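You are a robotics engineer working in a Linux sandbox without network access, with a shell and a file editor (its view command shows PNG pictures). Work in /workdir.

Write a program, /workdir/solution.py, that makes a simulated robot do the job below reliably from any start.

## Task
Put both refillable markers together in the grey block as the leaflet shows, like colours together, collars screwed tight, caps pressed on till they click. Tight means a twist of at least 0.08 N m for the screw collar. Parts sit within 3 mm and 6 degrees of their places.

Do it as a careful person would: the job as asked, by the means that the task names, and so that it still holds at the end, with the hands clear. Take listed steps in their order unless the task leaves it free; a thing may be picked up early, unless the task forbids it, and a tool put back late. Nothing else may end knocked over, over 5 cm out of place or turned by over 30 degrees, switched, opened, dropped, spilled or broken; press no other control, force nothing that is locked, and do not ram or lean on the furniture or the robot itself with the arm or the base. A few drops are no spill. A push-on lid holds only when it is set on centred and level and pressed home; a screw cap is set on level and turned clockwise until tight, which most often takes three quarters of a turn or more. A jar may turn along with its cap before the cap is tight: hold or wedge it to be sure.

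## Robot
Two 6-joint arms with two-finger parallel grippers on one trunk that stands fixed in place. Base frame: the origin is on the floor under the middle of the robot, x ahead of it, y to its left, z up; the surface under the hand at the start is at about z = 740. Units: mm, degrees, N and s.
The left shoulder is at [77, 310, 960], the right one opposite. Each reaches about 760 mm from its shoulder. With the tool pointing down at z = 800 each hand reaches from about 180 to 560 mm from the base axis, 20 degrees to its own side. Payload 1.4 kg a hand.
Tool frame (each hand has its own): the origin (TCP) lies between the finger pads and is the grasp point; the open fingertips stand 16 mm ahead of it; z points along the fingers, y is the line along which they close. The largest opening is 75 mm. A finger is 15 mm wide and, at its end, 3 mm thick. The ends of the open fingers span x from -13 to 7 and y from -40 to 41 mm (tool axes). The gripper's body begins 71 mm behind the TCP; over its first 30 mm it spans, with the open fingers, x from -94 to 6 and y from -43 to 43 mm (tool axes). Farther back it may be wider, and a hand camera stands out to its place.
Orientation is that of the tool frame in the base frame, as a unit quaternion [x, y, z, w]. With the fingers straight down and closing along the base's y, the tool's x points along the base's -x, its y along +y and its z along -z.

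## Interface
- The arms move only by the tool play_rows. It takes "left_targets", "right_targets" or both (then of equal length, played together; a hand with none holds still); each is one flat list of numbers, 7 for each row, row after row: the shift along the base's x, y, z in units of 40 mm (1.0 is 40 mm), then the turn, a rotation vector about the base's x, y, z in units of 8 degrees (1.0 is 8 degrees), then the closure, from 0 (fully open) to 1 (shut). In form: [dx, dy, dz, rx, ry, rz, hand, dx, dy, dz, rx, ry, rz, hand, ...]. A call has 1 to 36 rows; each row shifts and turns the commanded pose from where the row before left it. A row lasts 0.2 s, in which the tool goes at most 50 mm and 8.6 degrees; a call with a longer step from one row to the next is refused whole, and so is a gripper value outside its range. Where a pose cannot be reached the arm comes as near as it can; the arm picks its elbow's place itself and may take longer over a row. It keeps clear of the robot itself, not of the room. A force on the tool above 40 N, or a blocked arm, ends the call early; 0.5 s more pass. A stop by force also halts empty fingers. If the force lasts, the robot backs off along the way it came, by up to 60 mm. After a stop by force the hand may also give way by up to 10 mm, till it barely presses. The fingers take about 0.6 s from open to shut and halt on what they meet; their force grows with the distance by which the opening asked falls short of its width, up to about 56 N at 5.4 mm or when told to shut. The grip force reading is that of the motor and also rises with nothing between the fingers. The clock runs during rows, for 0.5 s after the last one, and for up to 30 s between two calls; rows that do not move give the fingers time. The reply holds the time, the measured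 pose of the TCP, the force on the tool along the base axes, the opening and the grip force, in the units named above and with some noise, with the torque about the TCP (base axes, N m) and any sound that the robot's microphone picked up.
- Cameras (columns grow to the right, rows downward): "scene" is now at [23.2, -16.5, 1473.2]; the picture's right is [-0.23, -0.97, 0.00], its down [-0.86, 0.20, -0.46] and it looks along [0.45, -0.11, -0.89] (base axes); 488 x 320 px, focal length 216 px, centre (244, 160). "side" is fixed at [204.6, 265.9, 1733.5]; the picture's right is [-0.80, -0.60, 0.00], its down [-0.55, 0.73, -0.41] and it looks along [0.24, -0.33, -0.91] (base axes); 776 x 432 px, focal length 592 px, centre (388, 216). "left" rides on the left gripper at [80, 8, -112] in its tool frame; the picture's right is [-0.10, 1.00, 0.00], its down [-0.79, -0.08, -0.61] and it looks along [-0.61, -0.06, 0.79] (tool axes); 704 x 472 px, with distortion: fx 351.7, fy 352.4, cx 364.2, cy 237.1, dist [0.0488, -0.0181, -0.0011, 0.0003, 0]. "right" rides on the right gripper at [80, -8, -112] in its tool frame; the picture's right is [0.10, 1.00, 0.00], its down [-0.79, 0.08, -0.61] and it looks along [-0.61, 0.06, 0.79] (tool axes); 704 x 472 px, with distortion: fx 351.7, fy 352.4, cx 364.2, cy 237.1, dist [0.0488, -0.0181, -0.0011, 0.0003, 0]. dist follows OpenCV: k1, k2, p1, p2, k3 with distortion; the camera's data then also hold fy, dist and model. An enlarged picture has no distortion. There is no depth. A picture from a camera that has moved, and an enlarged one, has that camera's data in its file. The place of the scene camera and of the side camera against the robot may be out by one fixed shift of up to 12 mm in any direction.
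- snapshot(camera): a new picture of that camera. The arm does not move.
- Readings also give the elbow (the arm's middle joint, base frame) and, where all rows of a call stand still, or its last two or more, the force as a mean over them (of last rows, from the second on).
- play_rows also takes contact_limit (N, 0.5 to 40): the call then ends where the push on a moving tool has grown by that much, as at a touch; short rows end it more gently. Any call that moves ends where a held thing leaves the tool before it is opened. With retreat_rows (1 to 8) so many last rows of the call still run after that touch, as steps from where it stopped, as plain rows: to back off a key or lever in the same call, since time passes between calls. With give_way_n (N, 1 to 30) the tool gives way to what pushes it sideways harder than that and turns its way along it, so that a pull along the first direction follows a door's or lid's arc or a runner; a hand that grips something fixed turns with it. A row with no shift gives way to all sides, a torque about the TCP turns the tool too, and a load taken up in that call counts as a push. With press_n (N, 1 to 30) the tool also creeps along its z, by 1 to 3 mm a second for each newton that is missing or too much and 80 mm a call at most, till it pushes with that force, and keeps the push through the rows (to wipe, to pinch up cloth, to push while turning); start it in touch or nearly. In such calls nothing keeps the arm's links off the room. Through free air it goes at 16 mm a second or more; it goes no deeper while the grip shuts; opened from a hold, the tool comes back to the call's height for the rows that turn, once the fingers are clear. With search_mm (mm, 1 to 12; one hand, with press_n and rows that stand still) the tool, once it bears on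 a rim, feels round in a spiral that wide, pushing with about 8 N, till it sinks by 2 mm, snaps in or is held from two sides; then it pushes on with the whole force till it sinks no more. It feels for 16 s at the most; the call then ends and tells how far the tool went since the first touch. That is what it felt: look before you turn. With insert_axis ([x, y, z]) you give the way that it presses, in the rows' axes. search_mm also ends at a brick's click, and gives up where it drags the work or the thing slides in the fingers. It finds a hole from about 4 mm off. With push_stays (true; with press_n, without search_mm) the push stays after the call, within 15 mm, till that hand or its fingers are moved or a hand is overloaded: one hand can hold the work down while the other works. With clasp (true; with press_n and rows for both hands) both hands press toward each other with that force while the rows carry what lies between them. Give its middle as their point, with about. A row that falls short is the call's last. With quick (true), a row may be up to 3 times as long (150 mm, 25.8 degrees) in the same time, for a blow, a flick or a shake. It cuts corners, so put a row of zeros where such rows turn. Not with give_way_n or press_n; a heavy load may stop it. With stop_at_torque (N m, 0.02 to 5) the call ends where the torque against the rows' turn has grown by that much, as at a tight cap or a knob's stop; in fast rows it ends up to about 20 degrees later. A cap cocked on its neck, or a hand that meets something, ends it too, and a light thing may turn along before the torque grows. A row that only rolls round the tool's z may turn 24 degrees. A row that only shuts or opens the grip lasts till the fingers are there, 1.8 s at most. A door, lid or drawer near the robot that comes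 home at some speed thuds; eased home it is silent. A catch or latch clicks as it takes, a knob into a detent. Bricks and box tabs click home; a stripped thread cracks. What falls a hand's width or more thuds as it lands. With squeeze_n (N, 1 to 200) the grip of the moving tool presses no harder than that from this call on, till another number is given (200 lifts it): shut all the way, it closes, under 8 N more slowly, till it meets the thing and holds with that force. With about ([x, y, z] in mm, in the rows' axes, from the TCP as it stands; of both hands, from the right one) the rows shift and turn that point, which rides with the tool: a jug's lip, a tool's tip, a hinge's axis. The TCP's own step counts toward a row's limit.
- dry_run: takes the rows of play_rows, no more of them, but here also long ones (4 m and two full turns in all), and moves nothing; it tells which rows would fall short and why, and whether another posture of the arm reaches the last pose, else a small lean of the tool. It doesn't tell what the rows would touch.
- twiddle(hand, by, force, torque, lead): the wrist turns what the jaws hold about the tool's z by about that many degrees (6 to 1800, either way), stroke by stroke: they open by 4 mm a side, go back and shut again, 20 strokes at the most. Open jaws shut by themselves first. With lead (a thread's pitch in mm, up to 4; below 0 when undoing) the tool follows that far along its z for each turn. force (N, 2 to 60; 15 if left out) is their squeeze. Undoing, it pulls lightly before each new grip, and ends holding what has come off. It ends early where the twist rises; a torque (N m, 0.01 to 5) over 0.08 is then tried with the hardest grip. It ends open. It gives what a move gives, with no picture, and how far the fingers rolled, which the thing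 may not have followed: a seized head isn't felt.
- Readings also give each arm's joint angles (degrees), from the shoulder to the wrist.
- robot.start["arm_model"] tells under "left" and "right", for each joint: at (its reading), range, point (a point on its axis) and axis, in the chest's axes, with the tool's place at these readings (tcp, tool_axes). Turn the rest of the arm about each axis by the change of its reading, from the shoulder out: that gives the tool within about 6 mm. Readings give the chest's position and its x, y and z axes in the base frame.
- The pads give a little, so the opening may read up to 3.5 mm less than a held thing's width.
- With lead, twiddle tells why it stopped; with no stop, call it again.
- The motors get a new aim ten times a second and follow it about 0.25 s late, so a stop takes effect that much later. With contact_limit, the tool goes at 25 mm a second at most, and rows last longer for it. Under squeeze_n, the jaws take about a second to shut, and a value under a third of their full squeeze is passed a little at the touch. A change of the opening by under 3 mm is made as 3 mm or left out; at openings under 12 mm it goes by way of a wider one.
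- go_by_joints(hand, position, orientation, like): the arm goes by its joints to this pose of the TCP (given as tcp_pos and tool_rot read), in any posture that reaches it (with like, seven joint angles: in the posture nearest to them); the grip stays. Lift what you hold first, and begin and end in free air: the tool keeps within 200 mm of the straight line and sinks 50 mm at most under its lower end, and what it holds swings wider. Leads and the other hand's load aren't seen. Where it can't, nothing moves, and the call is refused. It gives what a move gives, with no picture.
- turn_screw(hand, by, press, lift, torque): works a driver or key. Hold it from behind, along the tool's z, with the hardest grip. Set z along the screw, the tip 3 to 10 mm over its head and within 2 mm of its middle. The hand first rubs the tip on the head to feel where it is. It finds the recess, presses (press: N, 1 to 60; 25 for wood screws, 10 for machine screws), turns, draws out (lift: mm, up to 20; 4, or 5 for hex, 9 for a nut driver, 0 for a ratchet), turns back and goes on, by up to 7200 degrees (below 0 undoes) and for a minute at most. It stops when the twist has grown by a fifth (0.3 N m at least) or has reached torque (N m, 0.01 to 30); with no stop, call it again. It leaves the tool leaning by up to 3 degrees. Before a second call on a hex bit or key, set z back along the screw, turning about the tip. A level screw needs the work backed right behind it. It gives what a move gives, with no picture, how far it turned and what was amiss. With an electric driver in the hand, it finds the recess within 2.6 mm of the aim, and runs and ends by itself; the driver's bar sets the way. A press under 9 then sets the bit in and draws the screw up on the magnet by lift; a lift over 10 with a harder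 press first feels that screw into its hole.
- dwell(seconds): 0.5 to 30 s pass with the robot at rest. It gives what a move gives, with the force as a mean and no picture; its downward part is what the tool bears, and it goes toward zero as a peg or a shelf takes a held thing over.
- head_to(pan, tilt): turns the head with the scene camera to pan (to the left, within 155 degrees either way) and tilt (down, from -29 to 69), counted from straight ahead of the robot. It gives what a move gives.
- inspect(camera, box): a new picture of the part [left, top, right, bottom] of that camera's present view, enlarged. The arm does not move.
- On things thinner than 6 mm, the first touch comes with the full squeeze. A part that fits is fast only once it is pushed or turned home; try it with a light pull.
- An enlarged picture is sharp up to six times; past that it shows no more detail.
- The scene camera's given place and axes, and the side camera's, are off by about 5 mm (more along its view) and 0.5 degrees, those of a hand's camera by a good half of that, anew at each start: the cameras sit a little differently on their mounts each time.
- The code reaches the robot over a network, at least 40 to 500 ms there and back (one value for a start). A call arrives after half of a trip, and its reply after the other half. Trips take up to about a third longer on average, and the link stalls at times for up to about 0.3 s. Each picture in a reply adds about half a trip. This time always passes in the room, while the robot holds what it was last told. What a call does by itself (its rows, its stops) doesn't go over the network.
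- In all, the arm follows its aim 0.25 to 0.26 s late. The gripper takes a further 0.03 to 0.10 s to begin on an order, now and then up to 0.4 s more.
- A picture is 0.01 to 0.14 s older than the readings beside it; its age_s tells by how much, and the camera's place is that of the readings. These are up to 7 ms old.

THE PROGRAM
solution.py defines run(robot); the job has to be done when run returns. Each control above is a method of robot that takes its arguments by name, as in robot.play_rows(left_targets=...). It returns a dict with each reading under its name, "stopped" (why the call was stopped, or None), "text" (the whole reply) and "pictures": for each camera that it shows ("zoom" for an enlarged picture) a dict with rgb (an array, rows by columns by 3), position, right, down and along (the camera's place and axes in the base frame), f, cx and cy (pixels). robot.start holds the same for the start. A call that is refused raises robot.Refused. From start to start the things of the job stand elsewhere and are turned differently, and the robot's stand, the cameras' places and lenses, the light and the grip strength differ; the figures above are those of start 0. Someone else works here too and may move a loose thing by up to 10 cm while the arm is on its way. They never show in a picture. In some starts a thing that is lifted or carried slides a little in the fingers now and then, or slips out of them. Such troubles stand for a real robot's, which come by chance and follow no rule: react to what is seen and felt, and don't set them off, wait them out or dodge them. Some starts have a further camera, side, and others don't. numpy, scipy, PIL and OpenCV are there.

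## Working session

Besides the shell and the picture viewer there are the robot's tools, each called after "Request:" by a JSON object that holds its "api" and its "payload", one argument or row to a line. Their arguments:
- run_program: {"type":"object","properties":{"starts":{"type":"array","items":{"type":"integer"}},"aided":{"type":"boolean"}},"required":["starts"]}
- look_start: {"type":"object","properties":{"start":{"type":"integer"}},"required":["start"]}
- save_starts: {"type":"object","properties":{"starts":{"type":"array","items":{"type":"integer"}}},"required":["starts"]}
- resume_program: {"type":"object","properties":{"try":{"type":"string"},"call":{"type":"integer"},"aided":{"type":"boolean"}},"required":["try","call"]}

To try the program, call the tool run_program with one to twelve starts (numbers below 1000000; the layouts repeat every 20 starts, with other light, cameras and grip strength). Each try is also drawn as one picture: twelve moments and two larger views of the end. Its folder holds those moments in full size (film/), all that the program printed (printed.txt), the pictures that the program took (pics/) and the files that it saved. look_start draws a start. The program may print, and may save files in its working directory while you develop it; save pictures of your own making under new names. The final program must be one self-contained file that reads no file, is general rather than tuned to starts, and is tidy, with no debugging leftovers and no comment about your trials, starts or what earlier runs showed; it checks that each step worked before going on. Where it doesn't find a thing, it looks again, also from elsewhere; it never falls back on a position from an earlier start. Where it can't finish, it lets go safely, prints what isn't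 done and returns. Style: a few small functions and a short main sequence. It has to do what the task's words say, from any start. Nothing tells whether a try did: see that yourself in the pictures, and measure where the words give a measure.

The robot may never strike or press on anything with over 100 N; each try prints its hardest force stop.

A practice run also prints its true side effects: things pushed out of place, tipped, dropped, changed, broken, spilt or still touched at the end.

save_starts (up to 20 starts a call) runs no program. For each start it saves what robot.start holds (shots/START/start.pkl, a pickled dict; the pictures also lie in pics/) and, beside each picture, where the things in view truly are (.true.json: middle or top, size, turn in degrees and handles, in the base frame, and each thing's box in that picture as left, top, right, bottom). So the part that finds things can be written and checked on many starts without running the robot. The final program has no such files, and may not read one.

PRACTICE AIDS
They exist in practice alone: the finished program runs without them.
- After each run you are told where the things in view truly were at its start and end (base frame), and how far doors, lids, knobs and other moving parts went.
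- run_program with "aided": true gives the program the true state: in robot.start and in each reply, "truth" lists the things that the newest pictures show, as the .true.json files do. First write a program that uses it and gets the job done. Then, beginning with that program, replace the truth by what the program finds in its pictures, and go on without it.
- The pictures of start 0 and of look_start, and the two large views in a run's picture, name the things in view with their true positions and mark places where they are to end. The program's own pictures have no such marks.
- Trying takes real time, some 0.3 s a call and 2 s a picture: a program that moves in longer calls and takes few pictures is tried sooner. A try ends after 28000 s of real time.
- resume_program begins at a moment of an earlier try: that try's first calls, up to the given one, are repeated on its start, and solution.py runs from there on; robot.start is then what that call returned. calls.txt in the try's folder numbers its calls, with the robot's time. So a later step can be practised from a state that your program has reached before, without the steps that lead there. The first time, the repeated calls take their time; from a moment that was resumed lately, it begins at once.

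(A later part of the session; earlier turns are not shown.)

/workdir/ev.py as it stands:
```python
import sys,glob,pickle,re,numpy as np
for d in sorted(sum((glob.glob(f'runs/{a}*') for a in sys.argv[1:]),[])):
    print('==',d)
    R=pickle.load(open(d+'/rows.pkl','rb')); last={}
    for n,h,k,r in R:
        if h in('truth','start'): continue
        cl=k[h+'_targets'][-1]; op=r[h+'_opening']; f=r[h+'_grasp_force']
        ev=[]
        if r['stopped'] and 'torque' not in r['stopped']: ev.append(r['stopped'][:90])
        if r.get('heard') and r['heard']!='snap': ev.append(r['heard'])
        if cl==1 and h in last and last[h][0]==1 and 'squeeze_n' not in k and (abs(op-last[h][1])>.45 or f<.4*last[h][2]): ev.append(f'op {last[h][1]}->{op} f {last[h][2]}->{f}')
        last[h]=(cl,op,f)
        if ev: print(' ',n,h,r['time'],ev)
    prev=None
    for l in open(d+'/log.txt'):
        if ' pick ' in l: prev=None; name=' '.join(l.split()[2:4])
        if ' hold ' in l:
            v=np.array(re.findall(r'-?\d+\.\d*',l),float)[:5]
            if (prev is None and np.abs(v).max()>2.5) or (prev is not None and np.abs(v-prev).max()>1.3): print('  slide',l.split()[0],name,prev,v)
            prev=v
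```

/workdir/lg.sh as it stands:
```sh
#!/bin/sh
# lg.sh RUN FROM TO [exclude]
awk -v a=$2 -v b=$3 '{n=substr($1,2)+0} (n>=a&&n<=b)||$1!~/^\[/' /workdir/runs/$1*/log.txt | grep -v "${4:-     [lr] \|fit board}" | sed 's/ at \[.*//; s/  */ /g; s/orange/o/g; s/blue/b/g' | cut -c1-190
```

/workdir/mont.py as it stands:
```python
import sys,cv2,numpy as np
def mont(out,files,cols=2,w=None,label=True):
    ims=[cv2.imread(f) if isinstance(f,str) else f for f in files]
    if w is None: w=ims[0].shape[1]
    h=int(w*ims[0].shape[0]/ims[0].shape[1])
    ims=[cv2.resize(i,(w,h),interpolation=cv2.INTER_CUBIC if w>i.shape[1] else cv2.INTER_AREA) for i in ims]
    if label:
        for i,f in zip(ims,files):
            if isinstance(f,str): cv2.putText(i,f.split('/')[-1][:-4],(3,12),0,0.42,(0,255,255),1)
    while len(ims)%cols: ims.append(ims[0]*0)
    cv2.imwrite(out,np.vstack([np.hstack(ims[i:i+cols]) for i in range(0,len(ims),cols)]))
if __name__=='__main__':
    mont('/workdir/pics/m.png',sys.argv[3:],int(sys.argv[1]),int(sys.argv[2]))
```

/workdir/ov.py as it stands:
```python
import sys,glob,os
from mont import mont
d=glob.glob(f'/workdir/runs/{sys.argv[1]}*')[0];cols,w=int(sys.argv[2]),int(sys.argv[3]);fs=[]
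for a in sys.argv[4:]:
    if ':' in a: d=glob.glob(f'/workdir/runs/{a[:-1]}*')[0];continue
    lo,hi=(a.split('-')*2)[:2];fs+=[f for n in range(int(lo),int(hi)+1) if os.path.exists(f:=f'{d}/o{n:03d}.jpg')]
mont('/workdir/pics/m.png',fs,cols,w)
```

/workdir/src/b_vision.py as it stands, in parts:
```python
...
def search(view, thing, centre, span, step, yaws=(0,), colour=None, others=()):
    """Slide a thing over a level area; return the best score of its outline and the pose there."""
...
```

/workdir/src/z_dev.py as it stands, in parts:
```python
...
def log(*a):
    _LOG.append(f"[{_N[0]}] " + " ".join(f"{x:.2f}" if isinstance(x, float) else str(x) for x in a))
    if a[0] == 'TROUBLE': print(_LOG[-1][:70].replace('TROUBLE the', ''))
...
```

Request:
{"api": "run_program", "payload": {
  "starts": [109,113,107,114,115,116,117,118,119,120],
  "aided": true
}}

```text
start 109: the program ran to its end; ended at 1066 s after 729 calls; force stops 0; side effects: none; picture: runs/024_start109/film.png
truly, at the start (base frame, mm): marker barrel middle [610.0, 135.0, 792.0], turned -90.0 degrees; mixing ball middle [470.0, 230.0, 760.0], turned -90.0 degrees; paint valve middle [470.0, 130.0, 765.0], turned -90.0 degrees; foam ring middle [535.0, 205.0, 755.0], turned -90.0 degrees; felt nib middle [470.0, 180.0, 767.0], turned -90.0 degrees; marker barrel middle [610.0, -135.0, 792.0], turned -90.0 degrees; mixing ball middle [470.0, -230.0, 760.0], turned -90.0 degrees; paint valve middle [470.0, -130.0, 765.0], turned -90.0 degrees; foam ring middle [535.0, -205.0, 755.0], turned -90.0 degrees; felt nib middle [470.0, -180.0, 767.0], turned -90.0 degrees; screw collar middle [537.0, 135.0, 771.0], turned -90.0 degrees; marker cap middle [610.0, 210.0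, 782.0], turned -90.0 degrees; screw collar middle [537.0, -135.0, 771.0], turned -90.0 degrees; marker cap middle [610.0, -210.0, 782.0], turned -90.0 degrees
truly, at the end (base frame, mm): marker barrel middle [540.0, 45.0, 801.0], turned -90.0 degrees; mixing ball middle [538.0, 45.0, 781.0], turned -133.0 degrees; paint valve middle [540.0, 45.0, 840.0], turned -96.0 degrees; foam ring middle [540.0, 45.0, 850.0], turned -129.0 degrees; felt nib middle [470.0, 180.0, 767.0], turned -90.0 degrees; marker barrel middle [540.0, -44.0, 801.0], turned -90.0 degrees; mixing ball middle [541.0, -43.0, 781.0], turned -93.0 degrees; paint valve middle [540.0, -44.0, 840.0], turned -89.0 degrees; foam ring middle [541.0, -44.0, 850.0], turned -73.0 degrees; felt nib middle [540.0, -44.0, 873.0], turned -77.0 degrees; screw collar middle [540.0, 45.0, 850.0], turned -100.0 degrees; marker cap middle [610.0, 210.0, 782.0], turned -90.0 degrees; screw collar middle [540.0, -44.0, 850.0], turned -81.0 degrees; marker cap middle [540.0, -44.0, 862.0], turned -68.0 degrees; filling block middle [540.0, 0.0, 762.0], turned -90.0 degrees; marker ware board middle [540.0, 0.0, 749.0], turned -90.0 degrees
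[68]  orange barrel caught 14.35
[77]  orange barrel caught 14.09
[86]  orange barrel caught 14.17
[95]  orange barrel caught 13.97
[107]  orange barrel caught 13.93
[119]  orange barrel caught 14.16
[119]  orange barrel does not go in
[481]  orange marker is not where it was
[515]  orange marker is not where it was
[524]  orange collar is not in its seat
[533]  orange marker is not where it was
failed: orange collar

start 113: the program ran to its end; ended at 1201 s after 747 calls; force stops 0; side effects: none; picture: runs/024_start113/film.png
truly, at the start (base frame, mm): marker barrel middle [610.0, 135.0, 792.0], turned -90.0 degrees; mixing ball middle [470.0, 230.0, 760.0], turned -90.0 degrees; paint valve middle [470.0, 130.0, 765.0], turned -90.0 degrees; foam ring middle [535.0, 205.0, 755.0], turned -90.0 degrees; felt nib middle [470.0, 180.0, 767.0], turned -90.0 degrees; marker barrel middle [610.0, -135.0, 792.0], turned -90.0 degrees; mixing ball middle [470.0, -230.0, 760.0], turned -90.0 degrees; paint valve middle [470.0, -130.0, 765.0], turned -90.0 degrees; foam ring middle [535.0, -205.0, 755.0], turned -90.0 degrees; felt nib middle [470.0, -180.0, 767.0], turned -90.0 degrees; screw collar middle [537.0, 135.0, 771.0], turned -90.0 degrees; marker cap middle [610.0, 210.0, 782.0], turned -90.0 degrees; screw collar middle [537.0, -135.0, 771.0], turned -90.0 degrees; marker cap middle [610.0, -210.0, 782.0], turned -90.0 degrees
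truly, at the end (base frame, mm): marker barrel middle [540.0, 45.0, 801.0], turned -91.0 degrees; mixing ball middle [539.0, 44.0, 781.0], turned -60.0 degrees; paint valve middle [539.0, 46.0, 840.0], turned -96.0 degrees; foam ring middle [539.0, 46.0, 850.0], turned -112.0 degrees; felt nib middle [540.0, 45.0, 873.0], turned -120.0 degrees; marker barrel middle [539.0, -45.0, 801.0], turned -90.0 degrees; mixing ball middle [540.0, -45.0, 781.0], turned -74.0 degrees; paint valve middle [539.0, -45.0, 840.0], turned -101.0 degrees; foam ring middle [539.0, -44.0, 850.0], turned -78.0 degrees; felt nib middle [539.0, -45.0, 873.0], turned -81.0 degrees; screw collar middle [540.0, 45.0, 850.0], turned -100.0 degrees; marker cap middle [540.0, 45.0, 862.0], turned -100.0 degrees; screw collar middle [539.0, -45.0, 850.0], turned -84.0 degrees; marker cap middle [539.0, -45.0, 862.0], turned -69.0 degrees; filling block middle [540.0, 0.0, 762.0], turned -90.0 degrees; marker ware board middle [540.0, 0.0, 749.0], turned -90.0 degrees
[304]  blue ring caught 95.67
[558]  orange nib was not caught properly
[644]  orange cap is not where it was
[649] TROUBLE moved orange cap [-41.76 -60.17   0.  ]

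start 107: the program ran to its end; ended at 1215 s after 766 calls; force stops 0; side effects: none; picture: runs/024_start107/film.png
truly, at the start (base frame, mm): marker barrel middle [610.0, 135.0, 792.0], turned -90.0 degrees; mixing ball middle [470.0, 230.0, 760.0], turned -90.0 degrees; paint valve middle [470.0, 130.0, 765.0], turned -90.0 degrees; foam ring middle [535.0, 205.0, 755.0], turned -90.0 degrees; felt nib middle [470.0, 180.0, 767.0], turned -90.0 degrees; marker barrel middle [610.0, -135.0, 792.0], turned -90.0 degrees; mixing ball middle [470.0, -230.0, 760.0], turned -90.0 degrees; paint valve middle [470.0, -130.0, 765.0], turned -90.0 degrees; foam ring middle [535.0, -205.0, 755.0], turned -90.0 degrees; felt nib middle [470.0, -180.0, 767.0], turned -90.0 degrees; screw collar middle [537.0, 135.0, 771.0], turned -90.0 degrees; marker cap middle [610.0, 210.0, 782.0], turned -90.0 degrees; screw collar middle [537.0, -135.0, 771.0], turned -90.0 degrees; marker cap middle [610.0, -210.0, 782.0], turned -90.0 degrees; filling block middle [540.0, 0.0, 762.0], turned -90.0 degrees; marker ware board middle [540.0, 0.0, 749.0], turned -90.0 degrees
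truly, at the end (base frame, mm): marker barrel middle [540.0, 45.0, 801.0], turned -90.0 degrees; mixing ball middle [541.0, 45.0, 781.0], turned -86.0 degrees; paint valve middle [541.0, 46.0, 840.0], turned -92.0 degrees; foam ring middle [541.0, 45.0, 850.0], turned -105.0 degrees; felt nib middle [541.0, 45.0, 873.0], turned -101.0 degrees; marker barrel middle [541.0, -44.0, 801.0], turned -90.0 degrees; paint valve middle [541.0, -45.0, 840.0], turned -106.0 degrees; foam ring middle [541.0, -45.0, 850.0], turned -84.0 degrees; felt nib middle [541.0, -45.0, 873.0], turned -73.0 degrees; screw collar middle [540.0, 45.0, 850.0], turned -99.0 degrees; marker cap middle [540.0, 45.0, 862.0], turned -109.0 degrees; screw collar middle [541.0, -44.0, 850.0], turned -81.0 degrees; marker cap middle [541.0, -44.0, 862.0], turned -69.0 degrees; filling block middle [540.0, 0.0, 762.0], turned -90.0 degrees; marker ware board middle [540.0, 0.0, 749.0], turned -90.0 degrees
[709]  blue cap has not clicked home
[726]  blue cap has not clicked home
[743]  blue cap has not clicked home
[760]  blue cap has not clicked home
failed: blue cap

start 114: the program ran to its end; ended at 1310 s after 766 calls; force stops 0; side effects: none; picture: runs/024_start114/film.png
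truly, at the start (base frame, mm): marker barrel middle [610.0, 135.0, 792.0], turned -90.0 degrees; mixing ball middle [470.0, 230.0, 760.0], turned -90.0 degrees; paint valve middle [470.0, 130.0, 765.0], turned -90.0 degrees; foam ring middle [535.0, 205.0, 755.0], turned -90.0 degrees; felt nib middle [470.0, 180.0, 767.0], turned -90.0 degrees; marker barrel middle [610.0, -135.0, 792.0], turned -90.0 degrees; mixing ball middle [470.0, -230.0, 760.0], turned -90.0 degrees; paint valve middle [470.0, -130.0, 765.0], turned -90.0 degrees; foam ring middle [535.0, -205.0, 755.0], turned -90.0 degrees; felt nib middle [470.0, -180.0, 767.0], turned -90.0 degrees; screw collar middle [537.0, 135.0, 771.0], turned -90.0 degrees; marker cap middle [610.0, 210.0, 782.0], turned -90.0 degrees; screw collar middle [537.0, -135.0, 771.0], turned -90.0 degrees; marker cap middle [610.0, -210.0, 782.0], turned -90.0 degrees
truly, at the end (base frame, mm): marker barrel middle [541.0, 45.0, 801.0], turned -90.0 degrees; mixing ball middle [541.0, 45.0, 781.0], turned 158.0 degrees; paint valve middle [541.0, 45.0, 840.0], turned -98.0 degrees; foam ring middle [541.0, 45.0, 850.0], turned -109.0 degrees; felt nib middle [541.0, 45.0, 873.0], turned -101.0 degrees; marker barrel middle [539.0, -45.0, 801.0], turned -90.0 degrees; paint valve middle [539.0, -45.0, 840.0], turned -93.0 degrees; foam ring middle [539.0, -45.0, 850.0], turned -80.0 degrees; felt nib middle [539.0, -45.0, 873.0], turned -78.0 degrees; screw collar middle [541.0, 45.0, 850.0], turned -99.0 degrees; marker cap middle [541.0, 45.0, 862.0], turned -112.0 degrees; screw collar middle [539.0, -45.0, 850.0], turned -81.0 degrees; marker cap middle [539.0, -45.0, 862.0], turned -71.0 degrees; filling block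 middle [540.0, 0.0, 762.0], turned -90.0 degrees; marker ware board middle [540.0, 0.0, 749.0], turned -90.0 degrees
[567]  orange nib was not caught properly
[637]  orange cap is not where it was
[642] TROUBLE moved orange cap [-75.02  10.35   0.  ]
[733]  blue cap has not clicked home
[742]  blue marker is not where it was
[751]  blue marker is not where it was
[760]  blue marker is not where it was
failed: blue cap

start 115: the program ran to its end; ended at 1150 s after 758 calls; force stops 0; side effects: none; picture: runs/024_start115/film.png
truly, at the start (base frame, mm): marker barrel middle [610.0, 135.0, 792.0], turned -90.0 degrees; mixing ball middle [470.0, 230.0, 760.0], turned -90.0 degrees; paint valve middle [470.0, 130.0, 765.0], turned -90.0 degrees; foam ring middle [535.0, 205.0, 755.0], turned -90.0 degrees; felt nib middle [470.0, 180.0, 767.0], turned -90.0 degrees; marker barrel middle [610.0, -135.0, 792.0], turned -90.0 degrees; mixing ball middle [470.0, -230.0, 760.0], turned -90.0 degrees; paint valve middle [470.0, -130.0, 765.0], turned -90.0 degrees; foam ring middle [535.0, -205.0, 755.0], turned -90.0 degrees; felt nib middle [470.0, -180.0, 767.0], turned -90.0 degrees; screw collar middle [537.0, 135.0, 771.0], turned -90.0 degrees; marker cap middle [610.0, 210.0, 782.0], turned -90.0 degrees; screw collar middle [537.0, -135.0, 771.0], turned -90.0 degrees; marker cap middle [610.0, -210.0, 782.0], turned -90.0 degrees; filling block middle [540.0, 0.0, 762.0], turned -90.0 degrees; marker ware board middle [540.0, 0.0, 749.0], turned -90.0 degrees
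truly, at the end (base frame, mm): marker barrel middle [541.0, 44.0, 801.0], turned -90.0 degrees; mixing ball middle [540.0, 43.0, 781.0], turned -117.0 degrees; paint valve middle [540.0, 45.0, 840.0], turned -91.0 degrees; foam ring middle [540.0, 44.0, 850.0], turned -109.0 degrees; felt nib middle [541.0, 45.0, 873.0], turned -100.0 degrees; marker barrel middle [540.0, -45.0, 801.0], turned -90.0 degrees; mixing ball middle [538.0, -45.0, 781.0], turned -75.0 degrees; paint valve middle [540.0, -45.0, 840.0], turned -92.0 degrees; foam ring middle [541.0, -45.0, 850.0], turned -68.0 degrees; felt nib middle [540.0, -45.0, 873.0], turned -77.0 degrees; screw collar middle [541.0, 44.0, 850.0], turned -99.0 degrees; marker cap middle [541.0, 44.0, 862.0], turned -106.0 degrees; screw collar middle [540.0, -45.0, 850.0], turned -78.0 degrees; marker cap middle [540.0, -45.0, 862.0], turned -70.0 degrees; filling block middle [540.0, 0.0, 762.0], turned -90.0 degrees; marker ware board middle [540.0, 0.0, 749.0], turned -90.0 degrees
[512]  blue marker is not where it was
[725]  blue cap has not clicked home
[734]  blue marker is not where it was
[743]  blue marker is not where it was
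[752]  blue marker is not where it was
failed: blue cap

start 116: the program ran to its end; ended at 1111 s after 735 calls; force stops 0; side effects: none; picture: runs/024_start116/film.png
truly, at the start (base frame, mm): marker barrel middle [610.0, 135.0, 792.0], turned -90.0 degrees; mixing ball middle [470.0, 230.0, 760.0], turned -90.0 degrees; paint valve middle [470.0, 130.0, 765.0], turned -90.0 degrees; foam ring middle [535.0, 205.0, 755.0], turned -90.0 degrees; felt nib middle [470.0, 180.0, 767.0], turned -90.0 degrees; marker barrel middle [610.0, -135.0, 792.0], turned -90.0 degrees; mixing ball middle [470.0, -230.0, 760.0], turned -90.0 degrees; paint valve middle [470.0, -130.0, 765.0], turned -90.0 degrees; foam ring middle [535.0, -205.0, 755.0], turned -90.0 degrees; felt nib middle [470.0, -180.0, 767.0], turned -90.0 degrees; screw collar middle [537.0, 135.0, 771.0], turned -90.0 degrees; marker cap middle [610.0, 210.0, 782.0], turned -90.0 degrees; screw collar middle [537.0, -135.0, 771.0], turned -90.0 degrees; marker cap middle [610.0, -210.0, 782.0], turned -90.0 degrees
truly, at the end (base frame, mm): marker barrel middle [541.0, 45.0, 801.0], turned -90.0 degrees; mixing ball middle [540.0, 45.0, 781.0], turned -87.0 degrees; paint valve middle [541.0, 45.0, 840.0], turned -95.0 degrees; foam ring middle [541.0, 44.0, 850.0], turned -112.0 degrees; felt nib middle [541.0, 44.0, 873.0], turned -109.0 degrees; marker barrel middle [540.0, -44.0, 801.0], turned -90.0 degrees; mixing ball middle [538.0, -44.0, 781.0], turned -81.0 degrees; paint valve middle [539.0, -45.0, 840.0], turned -91.0 degrees; foam ring middle [540.0, -45.0, 850.0], turned -72.0 degrees; felt nib middle [540.0, -44.0, 873.0], turned -78.0 degrees;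 screw collar middle [541.0, 45.0, 850.0], turned -99.0 degrees; marker cap middle [541.0, 45.0, 862.0], turned -111.0 degrees; screw collar middle [540.0, -44.0, 850.0], turned -81.0 degrees; marker cap middle [610.0, -210.0, 782.0], turned -90.0 degrees; filling block middle [540.0, 0.0, 762.0], turned -90.0 degrees; marker ware board middle [540.0, 0.0, 749.0], turned -90.0 degrees
[263]  orange ring caught 95.78
[301]  blue ring caught 95.84
[699]  blue cap is not where it was
[709]  blue cap is not where it was
[719]  blue cap is not where it was
[729]  blue cap is not where it was
failed: blue cap

start 117: the program ran to its end; ended at 1031 s after 730 calls; force stops 0; side effects: none; picture: runs/024_start117/film.png
truly, at the start (base frame, mm): marker barrel middle [610.0, 135.0, 792.0], turned -90.0 degrees; mixing ball middle [470.0, 230.0, 760.0], turned -90.0 degrees; paint valve middle [470.0, 130.0, 765.0], turned -90.0 degrees; foam ring middle [535.0, 205.0, 755.0], turned -90.0 degrees; felt nib middle [470.0, 180.0, 767.0], turned -90.0 degrees; marker barrel middle [610.0, -135.0, 792.0], turned -90.0 degrees; mixing ball middle [470.0, -230.0, 760.0], turned -90.0 degrees; paint valve middle [470.0, -130.0, 765.0], turned -90.0 degrees; foam ring middle [535.0, -205.0, 755.0], turned -90.0 degrees; felt nib middle [470.0, -180.0, 767.0], turned -90.0 degrees; screw collar middle [537.0, 135.0, 771.0], turned -90.0 degrees; marker cap middle [610.0, 210.0, 782.0], turned -90.0 degrees; screw collar middle [537.0, -135.0, 771.0], turned -90.0 degrees; marker cap middle [610.0, -210.0, 782.0], turned -90.0 degrees; filling block middle [540.0, 0.0, 762.0], turned -90.0 degrees; marker ware board middle [540.0, 0.0, 749.0], turned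 -90.0 degrees
truly, at the end (base frame, mm): marker barrel middle [540.0, 45.0, 801.0], turned -90.0 degrees; mixing ball middle [540.0, 45.0, 781.0], turned -101.0 degrees; paint valve middle [540.0, 45.0, 840.0], turned -87.0 degrees; foam ring middle [541.0, 45.0, 850.0], turned -103.0 degrees; felt nib middle [540.0, 45.0, 873.0], turned -96.0 degrees; marker barrel middle [540.0, -44.0, 801.0], turned -90.0 degrees; paint valve middle [540.0, -44.0, 840.0], turned -134.0 degrees; foam ring middle [540.0, -44.0, 850.0], turned -107.0 degrees; felt nib middle [540.0, -45.0, 873.0], turned -76.0 degrees; screw collar middle [540.0, 45.0, 850.0], turned -98.0 degrees; marker cap middle [540.0, 45.0, 862.0], turned -111.0 degrees; screw collar middle [540.0, -44.0, 850.0], turned -82.0 degrees; marker cap middle [540.0, -44.0, 862.0], turned -78.0 degrees; filling block middle [540.0, 0.0, 762.0], turned -90.0 degrees; marker ware board middle [540.0, 0.0, 749.0], turned -90.0 degrees
[423] TROUBLE moved blue cap [19.33 84.04  0.  ]
[557]  orange nib was not caught properly

start 118: the program ran to its end; ended at 1017 s after 694 calls; force stops 0; side effects: none; picture: runs/024_start118/film.png
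truly, at the start (base frame, mm): marker barrel middle [610.0, 135.0, 792.0], turned -90.0 degrees; mixing ball middle [470.0, 230.0, 760.0], turned -90.0 degrees; paint valve middle [470.0, 130.0, 765.0], turned -90.0 degrees; foam ring middle [535.0, 205.0, 755.0], turned -90.0 degrees; felt nib middle [470.0, 180.0, 767.0], turned -90.0 degrees; marker barrel middle [610.0, -135.0, 792.0], turned -90.0 degrees; mixing ball middle [470.0, -230.0, 760.0], turned -90.0 degrees; paint valve middle [470.0, -130.0, 765.0], turned -90.0 degrees; foam ring middle [535.0, -205.0, 755.0], turned -90.0 degrees; felt nib middle [470.0, -180.0, 767.0], turned -90.0 degrees; screw collar middle [537.0, 135.0, 771.0], turned -90.0 degrees; marker cap middle [610.0, 210.0, 782.0], turned -90.0 degrees; screw collar middle [537.0, -135.0, 771.0], turned -90.0 degrees; marker cap middle [610.0, -210.0, 782.0], turned -90.0 degrees
truly, at the end (base frame, mm): marker barrel middle [540.0, 46.0, 801.0], turned -90.0 degrees; mixing ball middle [540.0, 47.0, 781.0], turned -58.0 degrees; paint valve middle [541.0, 46.0, 840.0], turned -91.0 degrees; foam ring middle [541.0, 46.0, 850.0], turned -100.0 degrees; felt nib middle [540.0, 46.0, 873.0], turned -106.0 degrees; marker barrel middle [540.0, -45.0, 801.0], turned -90.0 degrees; mixing ball middle [540.0, -43.0, 781.0], turned -64.0 degrees; paint valve middle [540.0, -44.0, 840.0], turned -131.0 degrees; foam ring middle [540.0, -44.0, 850.0], turned -100.0 degrees; felt nib middle [540.0, -45.0, 873.0], turned -76.0 degrees; screw collar middle [540.0, 46.0, 850.0], turned -98.0 degrees; marker cap middle [540.0, 46.0, 862.0], turned -113.0 degrees; screw collar middle [540.0, -45.0, 850.0], turned -82.0 degrees; marker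 cap middle [540.0, -45.0, 862.0], turned -71.0 degrees; filling block middle [540.0, 0.0, 762.0], turned -90.0 degrees; marker ware board middle [540.0, 0.0, 749.0], turned -90.0 degrees

start 119: the program ran to its end; ended at 1236 s after 703 calls; force stops 0; side effects: none; picture: runs/024_start119/film.png
truly, at the start (base frame, mm): marker barrel middle [610.0, 135.0, 792.0], turned -90.0 degrees; mixing ball middle [470.0, 230.0, 760.0], turned -90.0 degrees; paint valve middle [470.0, 130.0, 765.0], turned -90.0 degrees; foam ring middle [535.0, 205.0, 755.0], turned -90.0 degrees; felt nib middle [470.0, 180.0, 767.0], turned -90.0 degrees; marker barrel middle [610.0, -135.0, 792.0], turned -90.0 degrees; mixing ball middle [470.0, -230.0, 760.0], turned -90.0 degrees; paint valve middle [470.0, -130.0, 765.0], turned -90.0 degrees; foam ring middle [535.0, -205.0, 755.0], turned -90.0 degrees; felt nib middle [470.0, -180.0, 767.0], turned -90.0 degrees; screw collar middle [537.0, 135.0, 771.0], turned -90.0 degrees; marker cap middle [610.0, 210.0, 782.0], turned -90.0 degrees; screw collar middle [537.0, -135.0, 771.0], turned -90.0 degrees; marker cap middle [610.0, -210.0, 782.0], turned -90.0 degrees
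truly, at the end (base frame, mm): marker barrel middle [540.0, 45.0, 801.0], turned -89.0 degrees; mixing ball middle [541.0, 47.0, 781.0], turned -123.0 degrees; paint valve middle [541.0, 45.0, 840.0], turned -110.0 degrees; foam ring middle [540.0, 45.0, 850.0], turned -129.0 degrees; felt nib middle [540.0, 45.0, 873.0], turned -103.0 degrees; marker barrel middle [540.0, -45.0, 801.0], turned -90.0 degrees; mixing ball middle [543.0, -45.0, 781.0], turned -95.0 degrees; paint valve middle [540.0, -45.0, 840.0], turned -89.0 degrees; foam ring middle [541.0, -45.0, 850.0], turned -66.0 degrees; felt nib middle [541.0, -45.0, 873.0], turned -70.0 degrees; screw collar middle [540.0, 45.0, 850.0], turned -97.0 degrees; marker cap middle [540.0, 45.0, 862.0], turned -108.0 degrees; screw collar middle [540.0, -45.0, 850.0], turned -81.0 degrees; marker cap middle [540.0, -45.0, 862.0], turned -71.0 degrees; filling block middle [540.0, 0.0, 762.0], turned -90.0 degrees; marker ware board middle [540.0, 0.0, 749.0], turned -90.0 degrees
[255]  orange ring caught 95.56

start 120: the program ran to its end; ended at 1043 s after 729 calls; force stops 0; side effects: none; picture: runs/024_start120/film.png
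truly, at the start (base frame, mm): marker barrel middle [610.0, 135.0, 792.0], turned -90.0 degrees; mixing ball middle [470.0, 230.0, 760.0], turned -90.0 degrees; paint valve middle [470.0, 130.0, 765.0], turned -90.0 degrees; foam ring middle [535.0, 205.0, 755.0], turned -90.0 degrees; felt nib middle [470.0, 180.0, 767.0], turned -90.0 degrees; marker barrel middle [610.0, -135.0, 792.0], turned -90.0 degrees; mixing ball middle [470.0, -230.0, 760.0], turned -90.0 degrees; paint valve middle [470.0, -130.0, 765.0], turned -90.0 degrees; foam ring middle [535.0, -205.0, 755.0], turned -90.0 degrees; felt nib middle [470.0, -180.0, 767.0], turned -90.0 degrees; screw collar middle [537.0, 135.0, 771.0], turned -90.0 degrees; marker cap middle [610.0, 210.0, 782.0], turned -90.0 degrees; screw collar middle [537.0, -135.0, 771.0], turned -90.0 degrees; marker cap middle [610.0, -210.0, 782.0], turned -90.0 degrees; filling block middle [540.0, 0.0, 762.0], turned -90.0 degrees; marker ware board middle [540.0, 0.0, 749.0], turned -90.0 degrees
truly, at the end (base frame, mm): marker barrel middle [541.0, 45.0, 801.0], turned -90.0 degrees; mixing ball middle [542.0, 44.0, 781.0], turned -91.0 degrees; paint valve middle [541.0, 45.0, 840.0], turned -101.0 degrees; foam ring middle [541.0, 44.0, 850.0], turned -114.0 degrees; felt nib middle [541.0, 45.0, 873.0], turned -101.0 degrees; marker barrel middle [540.0, -45.0, 801.0], turned -90.0 degrees; mixing ball middle [539.0, -44.0, 781.0], turned -79.0 degrees; paint valve middle [540.0, -44.0, 840.0], turned -112.0 degrees; foam ring middle [540.0, -44.0, 850.0], turned -77.0 degrees; felt nib middle [540.0, -45.0, 873.0], turned -83.0 degrees; screw collar middle [541.0, 45.0, 850.0], turned -99.0 degrees; marker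 cap middle [541.0, 45.0, 862.0], turned -113.0 degrees; screw collar middle [540.0, -45.0, 850.0], turned -81.0 degrees; marker cap middle [540.0, -45.0, 862.0], turned -69.0 degrees; filling block middle [540.0, 0.0, 762.0], turned -90.0 degrees; marker ware board middle [540.0, 0.0, 749.0], turned -90.0 degrees
[551]  orange nib was not caught properly
```

```bash
cd /workdir && python3 ev.py 024 | grep -v "f [0-9.]*->[4-7]\.[0-9]'\]" | cut -c1-140; ./lg.sh 024_start107 700 709 "survey\|     [lr] " | cut -c1-120; ./lg.sh 024_start114 731 733 "survey\|     [lr] " | cut -c1-120;  ./lg.sh 024_start116 696 699 "survey\|     [lr] " | cut -c1-120; ./lg.sh 024_start120 551 551 xx; python3 ov.py 024_start107 3 560 709 024_start114: 733 742 024_start115: 512 024_start116: 699 024_start109: 77 481 515 524
```

```text
== runs/024_start107
  398 left 602.2 ['op 27.5->27.0 f 9.3->15.1']
  slide [273] orange ring [-0.35  0.12  0.42  0.25  0.06] [-0.39  0.11  0.23  0.02 -1.27]
== runs/024_start109
  409 left 503.6 ['op 27.0->26.2 f 10.0->15.9']
  444 left 578.9 ['op 27.0->26.2 f 14.9->11.1']
  454 left 599.9 ['op 27.0->26.2 f 15.5->12.8']
  498 left 684.7 ['stopped in row 9 (left hand): the held thing left the tool; the commanded pose is now the ', 'op 26.2->0.8 f 13.6->0.0']
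  503 left 696.5 ['stopped in row 14 (left hand): the held thing left the tool; the commanded pose is now the', 'op 26.6->0.4 f 14.0->0.0']
  508 left 710.2 ['stopped in row 14 (left hand): the held thing left the tool; the commanded pose is now the', 'op 27.0->0.0 f 15.1->18.0']
  513 left 721.0 ['stopped in row 10 (left hand): the held thing left the tool; the commanded pose is now the', 'op 26.6->7.2 f 14.1->1.8']
  slide [334] orange ring [-0.24  0.17  1.15  0.73  0.64] [-0.31  0.22  0.91  0.41 -1.02]
  slide [390] orange collar [-0.03  0.09  0.21 -0.17 -0.45] [ 0.19  0.11  0.21 -0.47 -1.88]
== runs/024_start113
  286 right 406.6 ['op 16.5->17.2 f 18.7->8.1']
  slide [304] blue ring [-0.01 -0.12  0.64  0.41  0.32] [-0.07 -0.12  0.66  0.07  2.12]
  slide [312] blue ring [-0.12 -0.12  0.69 -0.18  4.14] [-0.15 -0.1   0.77 -0.51  5.84]
== runs/024_start114
  320 right 486.3 ['op 18.9->19.7 f 4.1->9.8']
  547 right 962.1 ['op 27.4->26.6 f 10.3->15.3']
  552 right 971.3 ['op 27.4->26.6 f 10.6->14.6']
  slide [669] orange cap [-1.06  0.15  0.77  0.19  0.05] [-1.31  0.16  0.77  0.69  1.8 ]
  slide [671] orange cap [-1.31  0.16  0.77  0.69  1.8 ] [-2.3   0.32  0.94  2.22  6.26]
== runs/024_start115
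  283 right 370.0 ['op 18.6->19.2 f 4.2->24.0']
  527 right 832.6 ['op 26.9->26.4 f 15.7->13.0']
  547 right 863.0 ['op 26.9->26.4 f 16.3->12.8']
  552 right 870.2 ['op 26.9->26.4 f 16.2->13.3']
== runs/024_start116
  551 right 856.1 ['op 27.2->26.4 f 14.1->11.1']
  slide [269] orange ring [0.75 0.2  1.07 0.11 0.27] [0.81 0.16 1.31 0.34 2.53]
  slide [315] blue ring [-0.08  0.03  0.65 -0.4   2.15] [-0.15  0.04  0.39 -0.05  0.38]
  slide [347] orange collar [-0.37  0.13  1.17  0.02  0.25] [-0.11  0.13  0.98 -0.49 -1.72]
== runs/024_start117
  378 left 494.5 ['op 27.5->26.9 f 9.4->15.6']
  408 left 556.9 ['op 27.5->26.9 f 9.1->15.5']
  532 right 782.9 ['op 27.2->25.5 f 15.3->12.1']
  537 right 792.2 ['op 27.5->26.9 f 14.9->10.9']
  542 right 799.0 ['op 27.2->26.5 f 9.0->15.0']
  slide [306] blue ring [-0.5  -0.08  0.08 -0.17 -0.28] [-0.37 -0.06  0.14  0.18 -2.09]
  slide [657] orange cap [ 0.1   0.06 -0.27  0.05  0.02] [-0.24  0.12 -0.24  0.54  1.71]
  slide [690] blue cap None [-0.78 -0.08  3.13 -0.04 -0.26]
== runs/024_start118
  526 right 796.1 ['op 27.3->26.4 f 13.0->13.0']
== runs/024_start119
  534 right 962.5 ['op 26.5->27.1 f 11.6->13.7']
  539 right 972.6 ['op 27.3->26.7 f 12.4->15.3']
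  slide [246] orange ring [-0.31  0.13  1.01  0.14  0.3 ] [-1.22  0.22 -0.9   0.49  0.89]
  slide [255] orange ring [-1.19  0.24 -0.96  0.39  0.49] [-1.66  0.18 -0.64  1.98  8.62]
  slide [265] orange ring [-1.72  0.18 -0.67  2.25  9.23] [-1.79  0.22 -0.58  2.51 10.6 ]
  slide [305] blue ring [-1.    0.11  0.29  0.08 -0.25] [-1.79  0.16  1.93 -4.   23.77]
  slide [307] blue ring [-1.79  0.16  1.93 -4.   23.77] [-1.42  0.17  2.23 -3.14 18.03]
  slide [590] blue nib [ 0.18 -0.11  1.    0.01  0.14] [ 0.04  0.2   1.11 -0.47  2.03]
== runs/024_start120
  507 right 743.4 ['op 27.5->27.0 f 9.7->14.5']
  527 right 784.9 ['op 27.5->26.9 f 10.2->14.8']
  slide [254] orange ring [-0.48 -0.04  1.15 -0.03 -0.25] [-0.79 -0.07  0.99  1.47  7.38]
  slide [294] blue ring [-1.36 -0.07  0.26 -0.25  0.32] [-1.38 -0.11 -0.01  0.14 -1.58]
[702] press 4 [ 0.26 -0.11 -0.82 0.01 0.11 0.11] [-2.7 -1.1 2.7] 
[703] press 8 [-0.12 -0.6 -1.51 0. 0.11 0.11] [-2.9 -1.5 5.6] 
[704] press 12 [ 0.31 0.45 -2.65 0.04 0.22 0.12] [-3.7 -1.5 10.8] 
[705] press 16 [-0.12 -0.87 -3.12 0.14 0.18 0.15] [-3.9 -1.9 12.7] 
[706] press 20 [ 0.17 0.26 -4.64 0.04 0.22 0.12] [-5.1 -2.3 13.8] snap
[709] fit b_barrel+ q 0.78 d [-0.31 0.2 0.2 -0.01 0.06 0. ]
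[709] far b_barrel+ q 0.93 d [ 0.71 1.7 -1.23 0.09 -0.13 0. ]
[709] fit b_cap q 0.68 d [ 0.04 -0.09 -0.75 0.03 -0.11 -0. ]
[709] far b_cap q 0.88 d [-0.98 -1.45 -0.46 0.02 -0.02 -0. ]
[709] joint b cap [-0.97 -1.43 72.12 0.02 -0.02 -0. ]
[709] TROUBLE the b cap has not clicked home
[709] saved
[733] fit b_barrel+ q 0.89 d [ 0.55 -1.37 -0.25 -0.14 -0.09 -0. ]
[733] fit b_cap q 0.64 d [ 0.1 -0.16 -1.22 0.13 -0.12 -0. ]
[733] far b_cap q 0.87 d [-0.98 -1.56 -0.85 0.23 -0.13 -0. ]
[733] joint b cap [-0.9 -1.43 72.04 0.23 -0.13 -0. ]
[733] TROUBLE the b cap has not clicked home
[733] saved
[697] far board+ q 0.59 d [-4.64 3.3 44.51 -0.63 -6.45 -2.78]
[697] far board+ q 0.81 d [-1.85 4.11 3.23 0.05 0.14 0.05]
[697] far board+ q 0.80 d [-0.06 -0.08 0.17 0.03 0.04 0.02]
[697] far board+ q 0.80 d [-0.06 -0.08 0.17 0.03 0.04 0.02]
[697] far board+ q 0.80 d [-0.02 0.03 0.05 0.01 0.01 0.01]
[697] sight 0.81 [ 28.56 -4.52 -59.53 0.62 6.31 2.73]
[699] fit b_cap q 0.06 d [-0.26 0.44 -0.04 -0.01 -0.01 -0. ]
[699] far b_cap q 0.28 d [-2.78 -5.56 -6.17 -0.14 -0.33 -0. ]
[699] TROUBLE the b cap is not where it was
[699] saved
[551] l 2 [0. 0. 0. 0. 0. 0.] {'squeeze_n': 5} t 818.80 F [-0.1, 0.3, -0.3] M [0.01, 0.02, 0.05] op 8.30 41.80 
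[551] TROUBLE the o nib was not caught properly
[551] saved
```

View /workdir/pics/m.png

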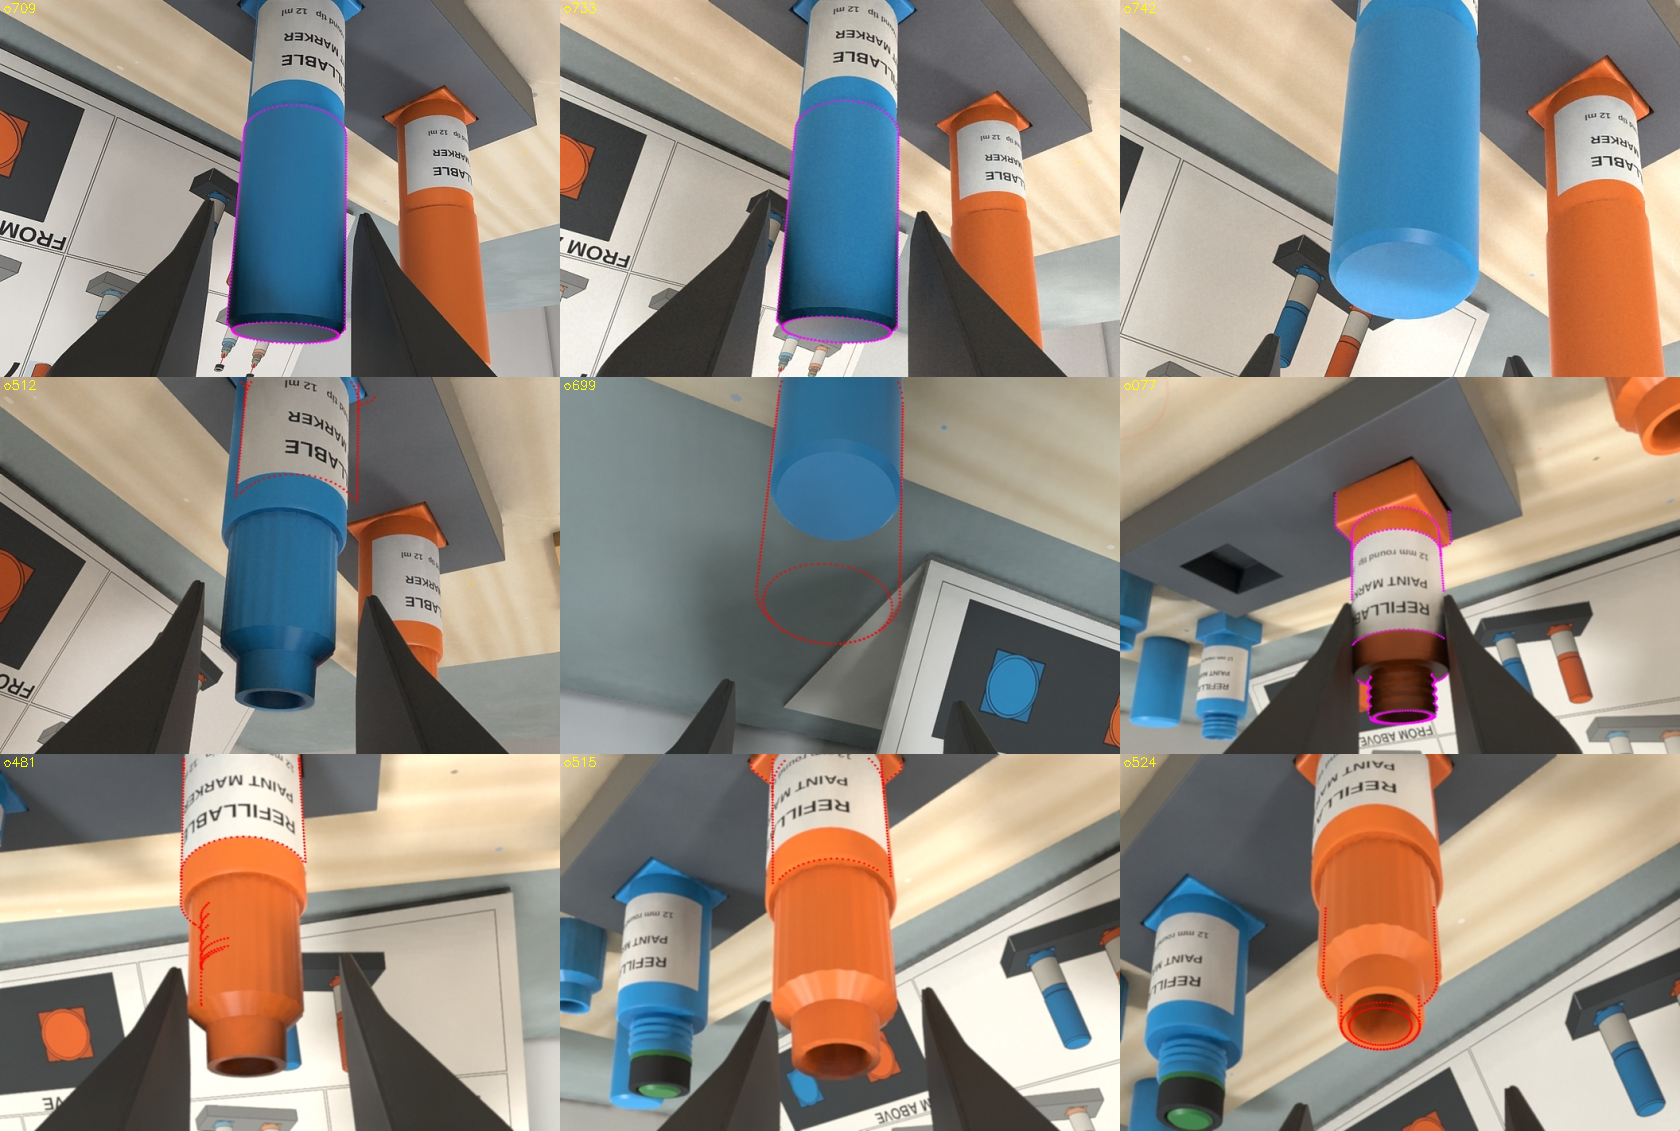

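```bash
cd /workdir && cat > st2.py <<'EOF'
"""first-stage outcomes: last lined-up place -> place after first stage, in (forward, sideways) of the hand"""
import sys,glob,re,numpy as np
out={}
for d in sorted(sum((glob.glob(f'runs/{a}*') for a in sys.argv[2:]),[])):
    L=[l for l in open(d+'/log.txt') if re.search(r'\] (joint|line) ',l)]
    def P(l):
        c,n=l.split()[2:4]; v=np.array(re.findall(r'-?\d+\.\d*',l),float); s=1 if c=='orange' else -1; a=np.radians(39); x,y=v[0],v[1]*s
        return c,n,np.array([x*np.cos(a)-y*np.sin(a), x*np.sin(a)+y*np.cos(a), v[2],v[5]*s])
    for i in range(1,len(L)-2):
        if ' line ' in L[i] and ' line ' not in L[i+2]:
            c,n,a=P(L[i-1]); _,_,b=P(L[i+1]); out.setdefault(n,[]).append((d[-3:]+c[0],a,b))
M=dict(barrel=15,ball=86,valve=84,ring=97,collar=96,nib=112,cap=130)
for n,R in out.items():
    ok=np.array([r[2][2]<M[n]-1.5 for r in R]); A=np.array([r[1] for r in R]); B=np.array([r[2] for r in R])
    print(n,ok.sum(),'/',len(R),'ok before',A[ok].mean(0)[:3].round(2),A[ok].std(0)[:3].round(2),'after',B[ok].mean(0)[:3].round(2),B[ok].std(0)[:3].round(2))
    if n in sys.argv[1]:
        for r,o in zip(R,ok):
            if not o: print('   ',r[0],r[1].round(1),r[2].round(1))
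EOF
python3 st2.py barrel,ring,collar,nib,valve 023 024; ./lg.sh 024_start109 120 150 "survey\|far \|fit \|hold\|line\|     [lr] "; grep -h "sight" runs/024_start109/log.txt | head -24 | cut -c1-80 | tail -16
```

```text
barrel 26 / 36 ok before [-0.35 -0.02 17.25] [0.36 0.39 0.8 ] after [-0.17 -0.14 10.69] [0.47 0.41 1.07]
    106o [ 0.4 -0.2 17.2  0.1] [ 3.9  0.5 15.1 -0. ]
    106o [ 0.9 -0.2 16.8 -0.1] [ 1.2 -0.  14.4  0.1]
    109b [-0.1 -0.4 18.2 -0.3] [ 0.7 -0.2 13.8  0.1]
    109b [ 1.4  0.1 19.4 -0. ] [ 1.4 -0.2 14.3 -0.1]
    109o [-0.9  0.1 17.   0.1] [ 0.3 -0.2 14.4  0. ]
    109o [-1.4 -0.7 16.3 -0.3] [ 0.3 -0.1 14.1  0.2]
    109o [ 0.1  0.3 17.9 -0.1] [ 0.2 -0.1 14.2 -0.1]
    109o [-1.2 -0.7 16.  -0.4] [ 0.2 -0.1 14.  -0.1]
    109o [-1.2 -0.2 16.5  0. ] [ 0.1 -0.1 13.9 -0. ]
    109o [ 1.   0.2 17.6 -0.6] [ 0.5  0.  14.2 -0.6]
ball 25 / 26 ok before [-0.17 -0.24 88.77] [0.59 0.6  1.11] after [-0.12 -0.3  82.35] [0.49 0.61 0.84]
valve 26 / 26 ok before [-2.700e-01  6.000e-02  8.634e+01] [0.39 0.39 0.7 ] after [-2.000e-02 -5.000e-02  8.021e+01] [0.61 0.28 0.76]
ring 26 / 30 ok before [-2.900e-01 -8.000e-02  9.925e+01] [0.52 0.37 0.69] after [ 0.21 -0.12 93.38] [0.94 0.39 1.39]
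    113b [ -0.9  -0.3  98.1 -16.1] [  1.3   0.1  95.7 -16.2]
    116o [ -0.2   0.2  98.9 -16.4] [  0.5   0.2  95.8 -16.5]
    116b [ -0.2   0.2  98.7 -16.8] [  0.6   0.2  95.8 -16.9]
    119o [  0.1   0.4  99.6 -16.4] [  1.1   0.2  95.6 -16.4]
collar 26 / 28 ok before [-5.800e-01 -5.000e-02  9.817e+01] [0.73 0.39 0.99] after [-2.200e-01 -5.000e-02  9.235e+01] [0.87 0.51 1.11]
    106b [ 0.6 -0.1 99.1 -9.2] [ 3.   0.4 95.7 -9.2]
    106b [  2.5  -0.6 100.7  -9.3] [ 4.  -0.2 95.4 -9.2]
nib 24 / 24 ok before [-2.9000e-01  4.0000e-02  1.1412e+02] [0.39 0.43 0.81] after [-1.0000e-01  6.0000e-02  1.0802e+02] [0.54 0.38 0.98]
cap 23 / 23 ok before [-1.4000e-01 -9.0000e-02  1.3223e+02] [0.69 0.72 0.97] after [ -0.59  -0.25 124.87] [0.67 0.67 0.83]
[123] sight 1.00 [ 0.63 0.75 -0.15 0.16 0.16 0.13]
[124] sight 1.00 [ 0.17 -0.05 0.4 0.07 0.11 0.06]
[125] joint o barrel [ 0.46 0.52 86.42 0.01 -0.14 -0.53]
[127] sight 0.96 [-0.33 -0.3 -0.28 0. 0.04 0. ]
[128] sight 0.96 [ 0.01 -0.03 0.07 -0. -0. 0.02]
[129] joint o barrel [-0.64 -1.15 19.09 -0.07 0.11 -0.4 ]
[131] sight 0.96 [-0.26 -0.21 0.03 -0.02 0. -0.02]
[132] joint o barrel [-0.82 -0.65 15.68 -0.03 0.02 -0.21]
[134] sight 0.97 [-0.04 0.04 -0.5 0.04 0.02 0.04]
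[135] joint o barrel [-0.27 -0.05 16.28 0.02 -0.08 0.09]
[137] sight 0.91 [ 0.54 -0.1 0.81 -0.09 -0.11 0. ]
[138] joint o barrel [ 0.12 -0.14 12.7 0.05 -0.01 0.04]
[140] sight 0.81 [-0.08 0.23 -0.12 -0.06 0.03 -0.08]
[141] joint o barrel [ 0.16 -0.15 0.37 0.03 0.05 -0.06]
[143] sight 0.90 [ 0.01 0.05 -0.29 -0.06 0.02 -0.12]
[144] joint o barrel [ 0.6 -0.38 0.01 0.01 -0. -0.06]
[146] saved
[150] sight 1.00 [-0.47 -2.12 1.37 0.27 -0.5 -0.05]
[35] sight 0.99 [11.94 11.08 -0.94 -0.26 -0.31  0.99]
[47] sight 0.99 [-3.97 -3.39 -0.19  0.02  0.16 -0.54]
[48] sight 1.00 [-0.14  0.28 -0.29  0.01 -0.05  0.03]
[51] sight 0.93 [-2.03 -0.31 -0.58 -0.13 -0.25 -0.13]
[52] sight 0.95 [-0.02  0.22 -0.22 -0.09 -0.2  -0.01]
[55] sight 0.96 [-0.6  -0.93 -0.55 -0.04 -0.1  -0.1 ]
[58] sight 0.99 [ 0.79  1.13  0.36 -0.05 -0.16  0.14]
[61] sight 0.96 [-0.58 -1.4  -0.17 -0.04 -0.03 -0.13]
[64] sight 0.96 [ 0.12  0.9   0.03 -0.02 -0.04  0.08]
[67] sight 0.93 [ 0.07 -0.05  0.82 -0.11 -0.15 -0.01]
[70] sight 0.96 [ 0.09  0.23 -1.02  0.03  0.02  0.02]
[73] sight 0.96 [-0.21 -0.11 -0.01 -0.01  0.   -0.02]
[76] sight 0.92 [ 0.08 -0.27  1.02 -0.08 -0.15 -0.  ]
[79] sight 0.95 [-0.12 -0.1  -1.23  0.06  0.03 -0.  ]
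[82] sight 0.95 [ 0.08  0.15  0.26 -0.01 -0.04  0.03]
[85] sight 0.93 [ 0.41  0.37  0.87 -0.06 -0.14  0.02]
```

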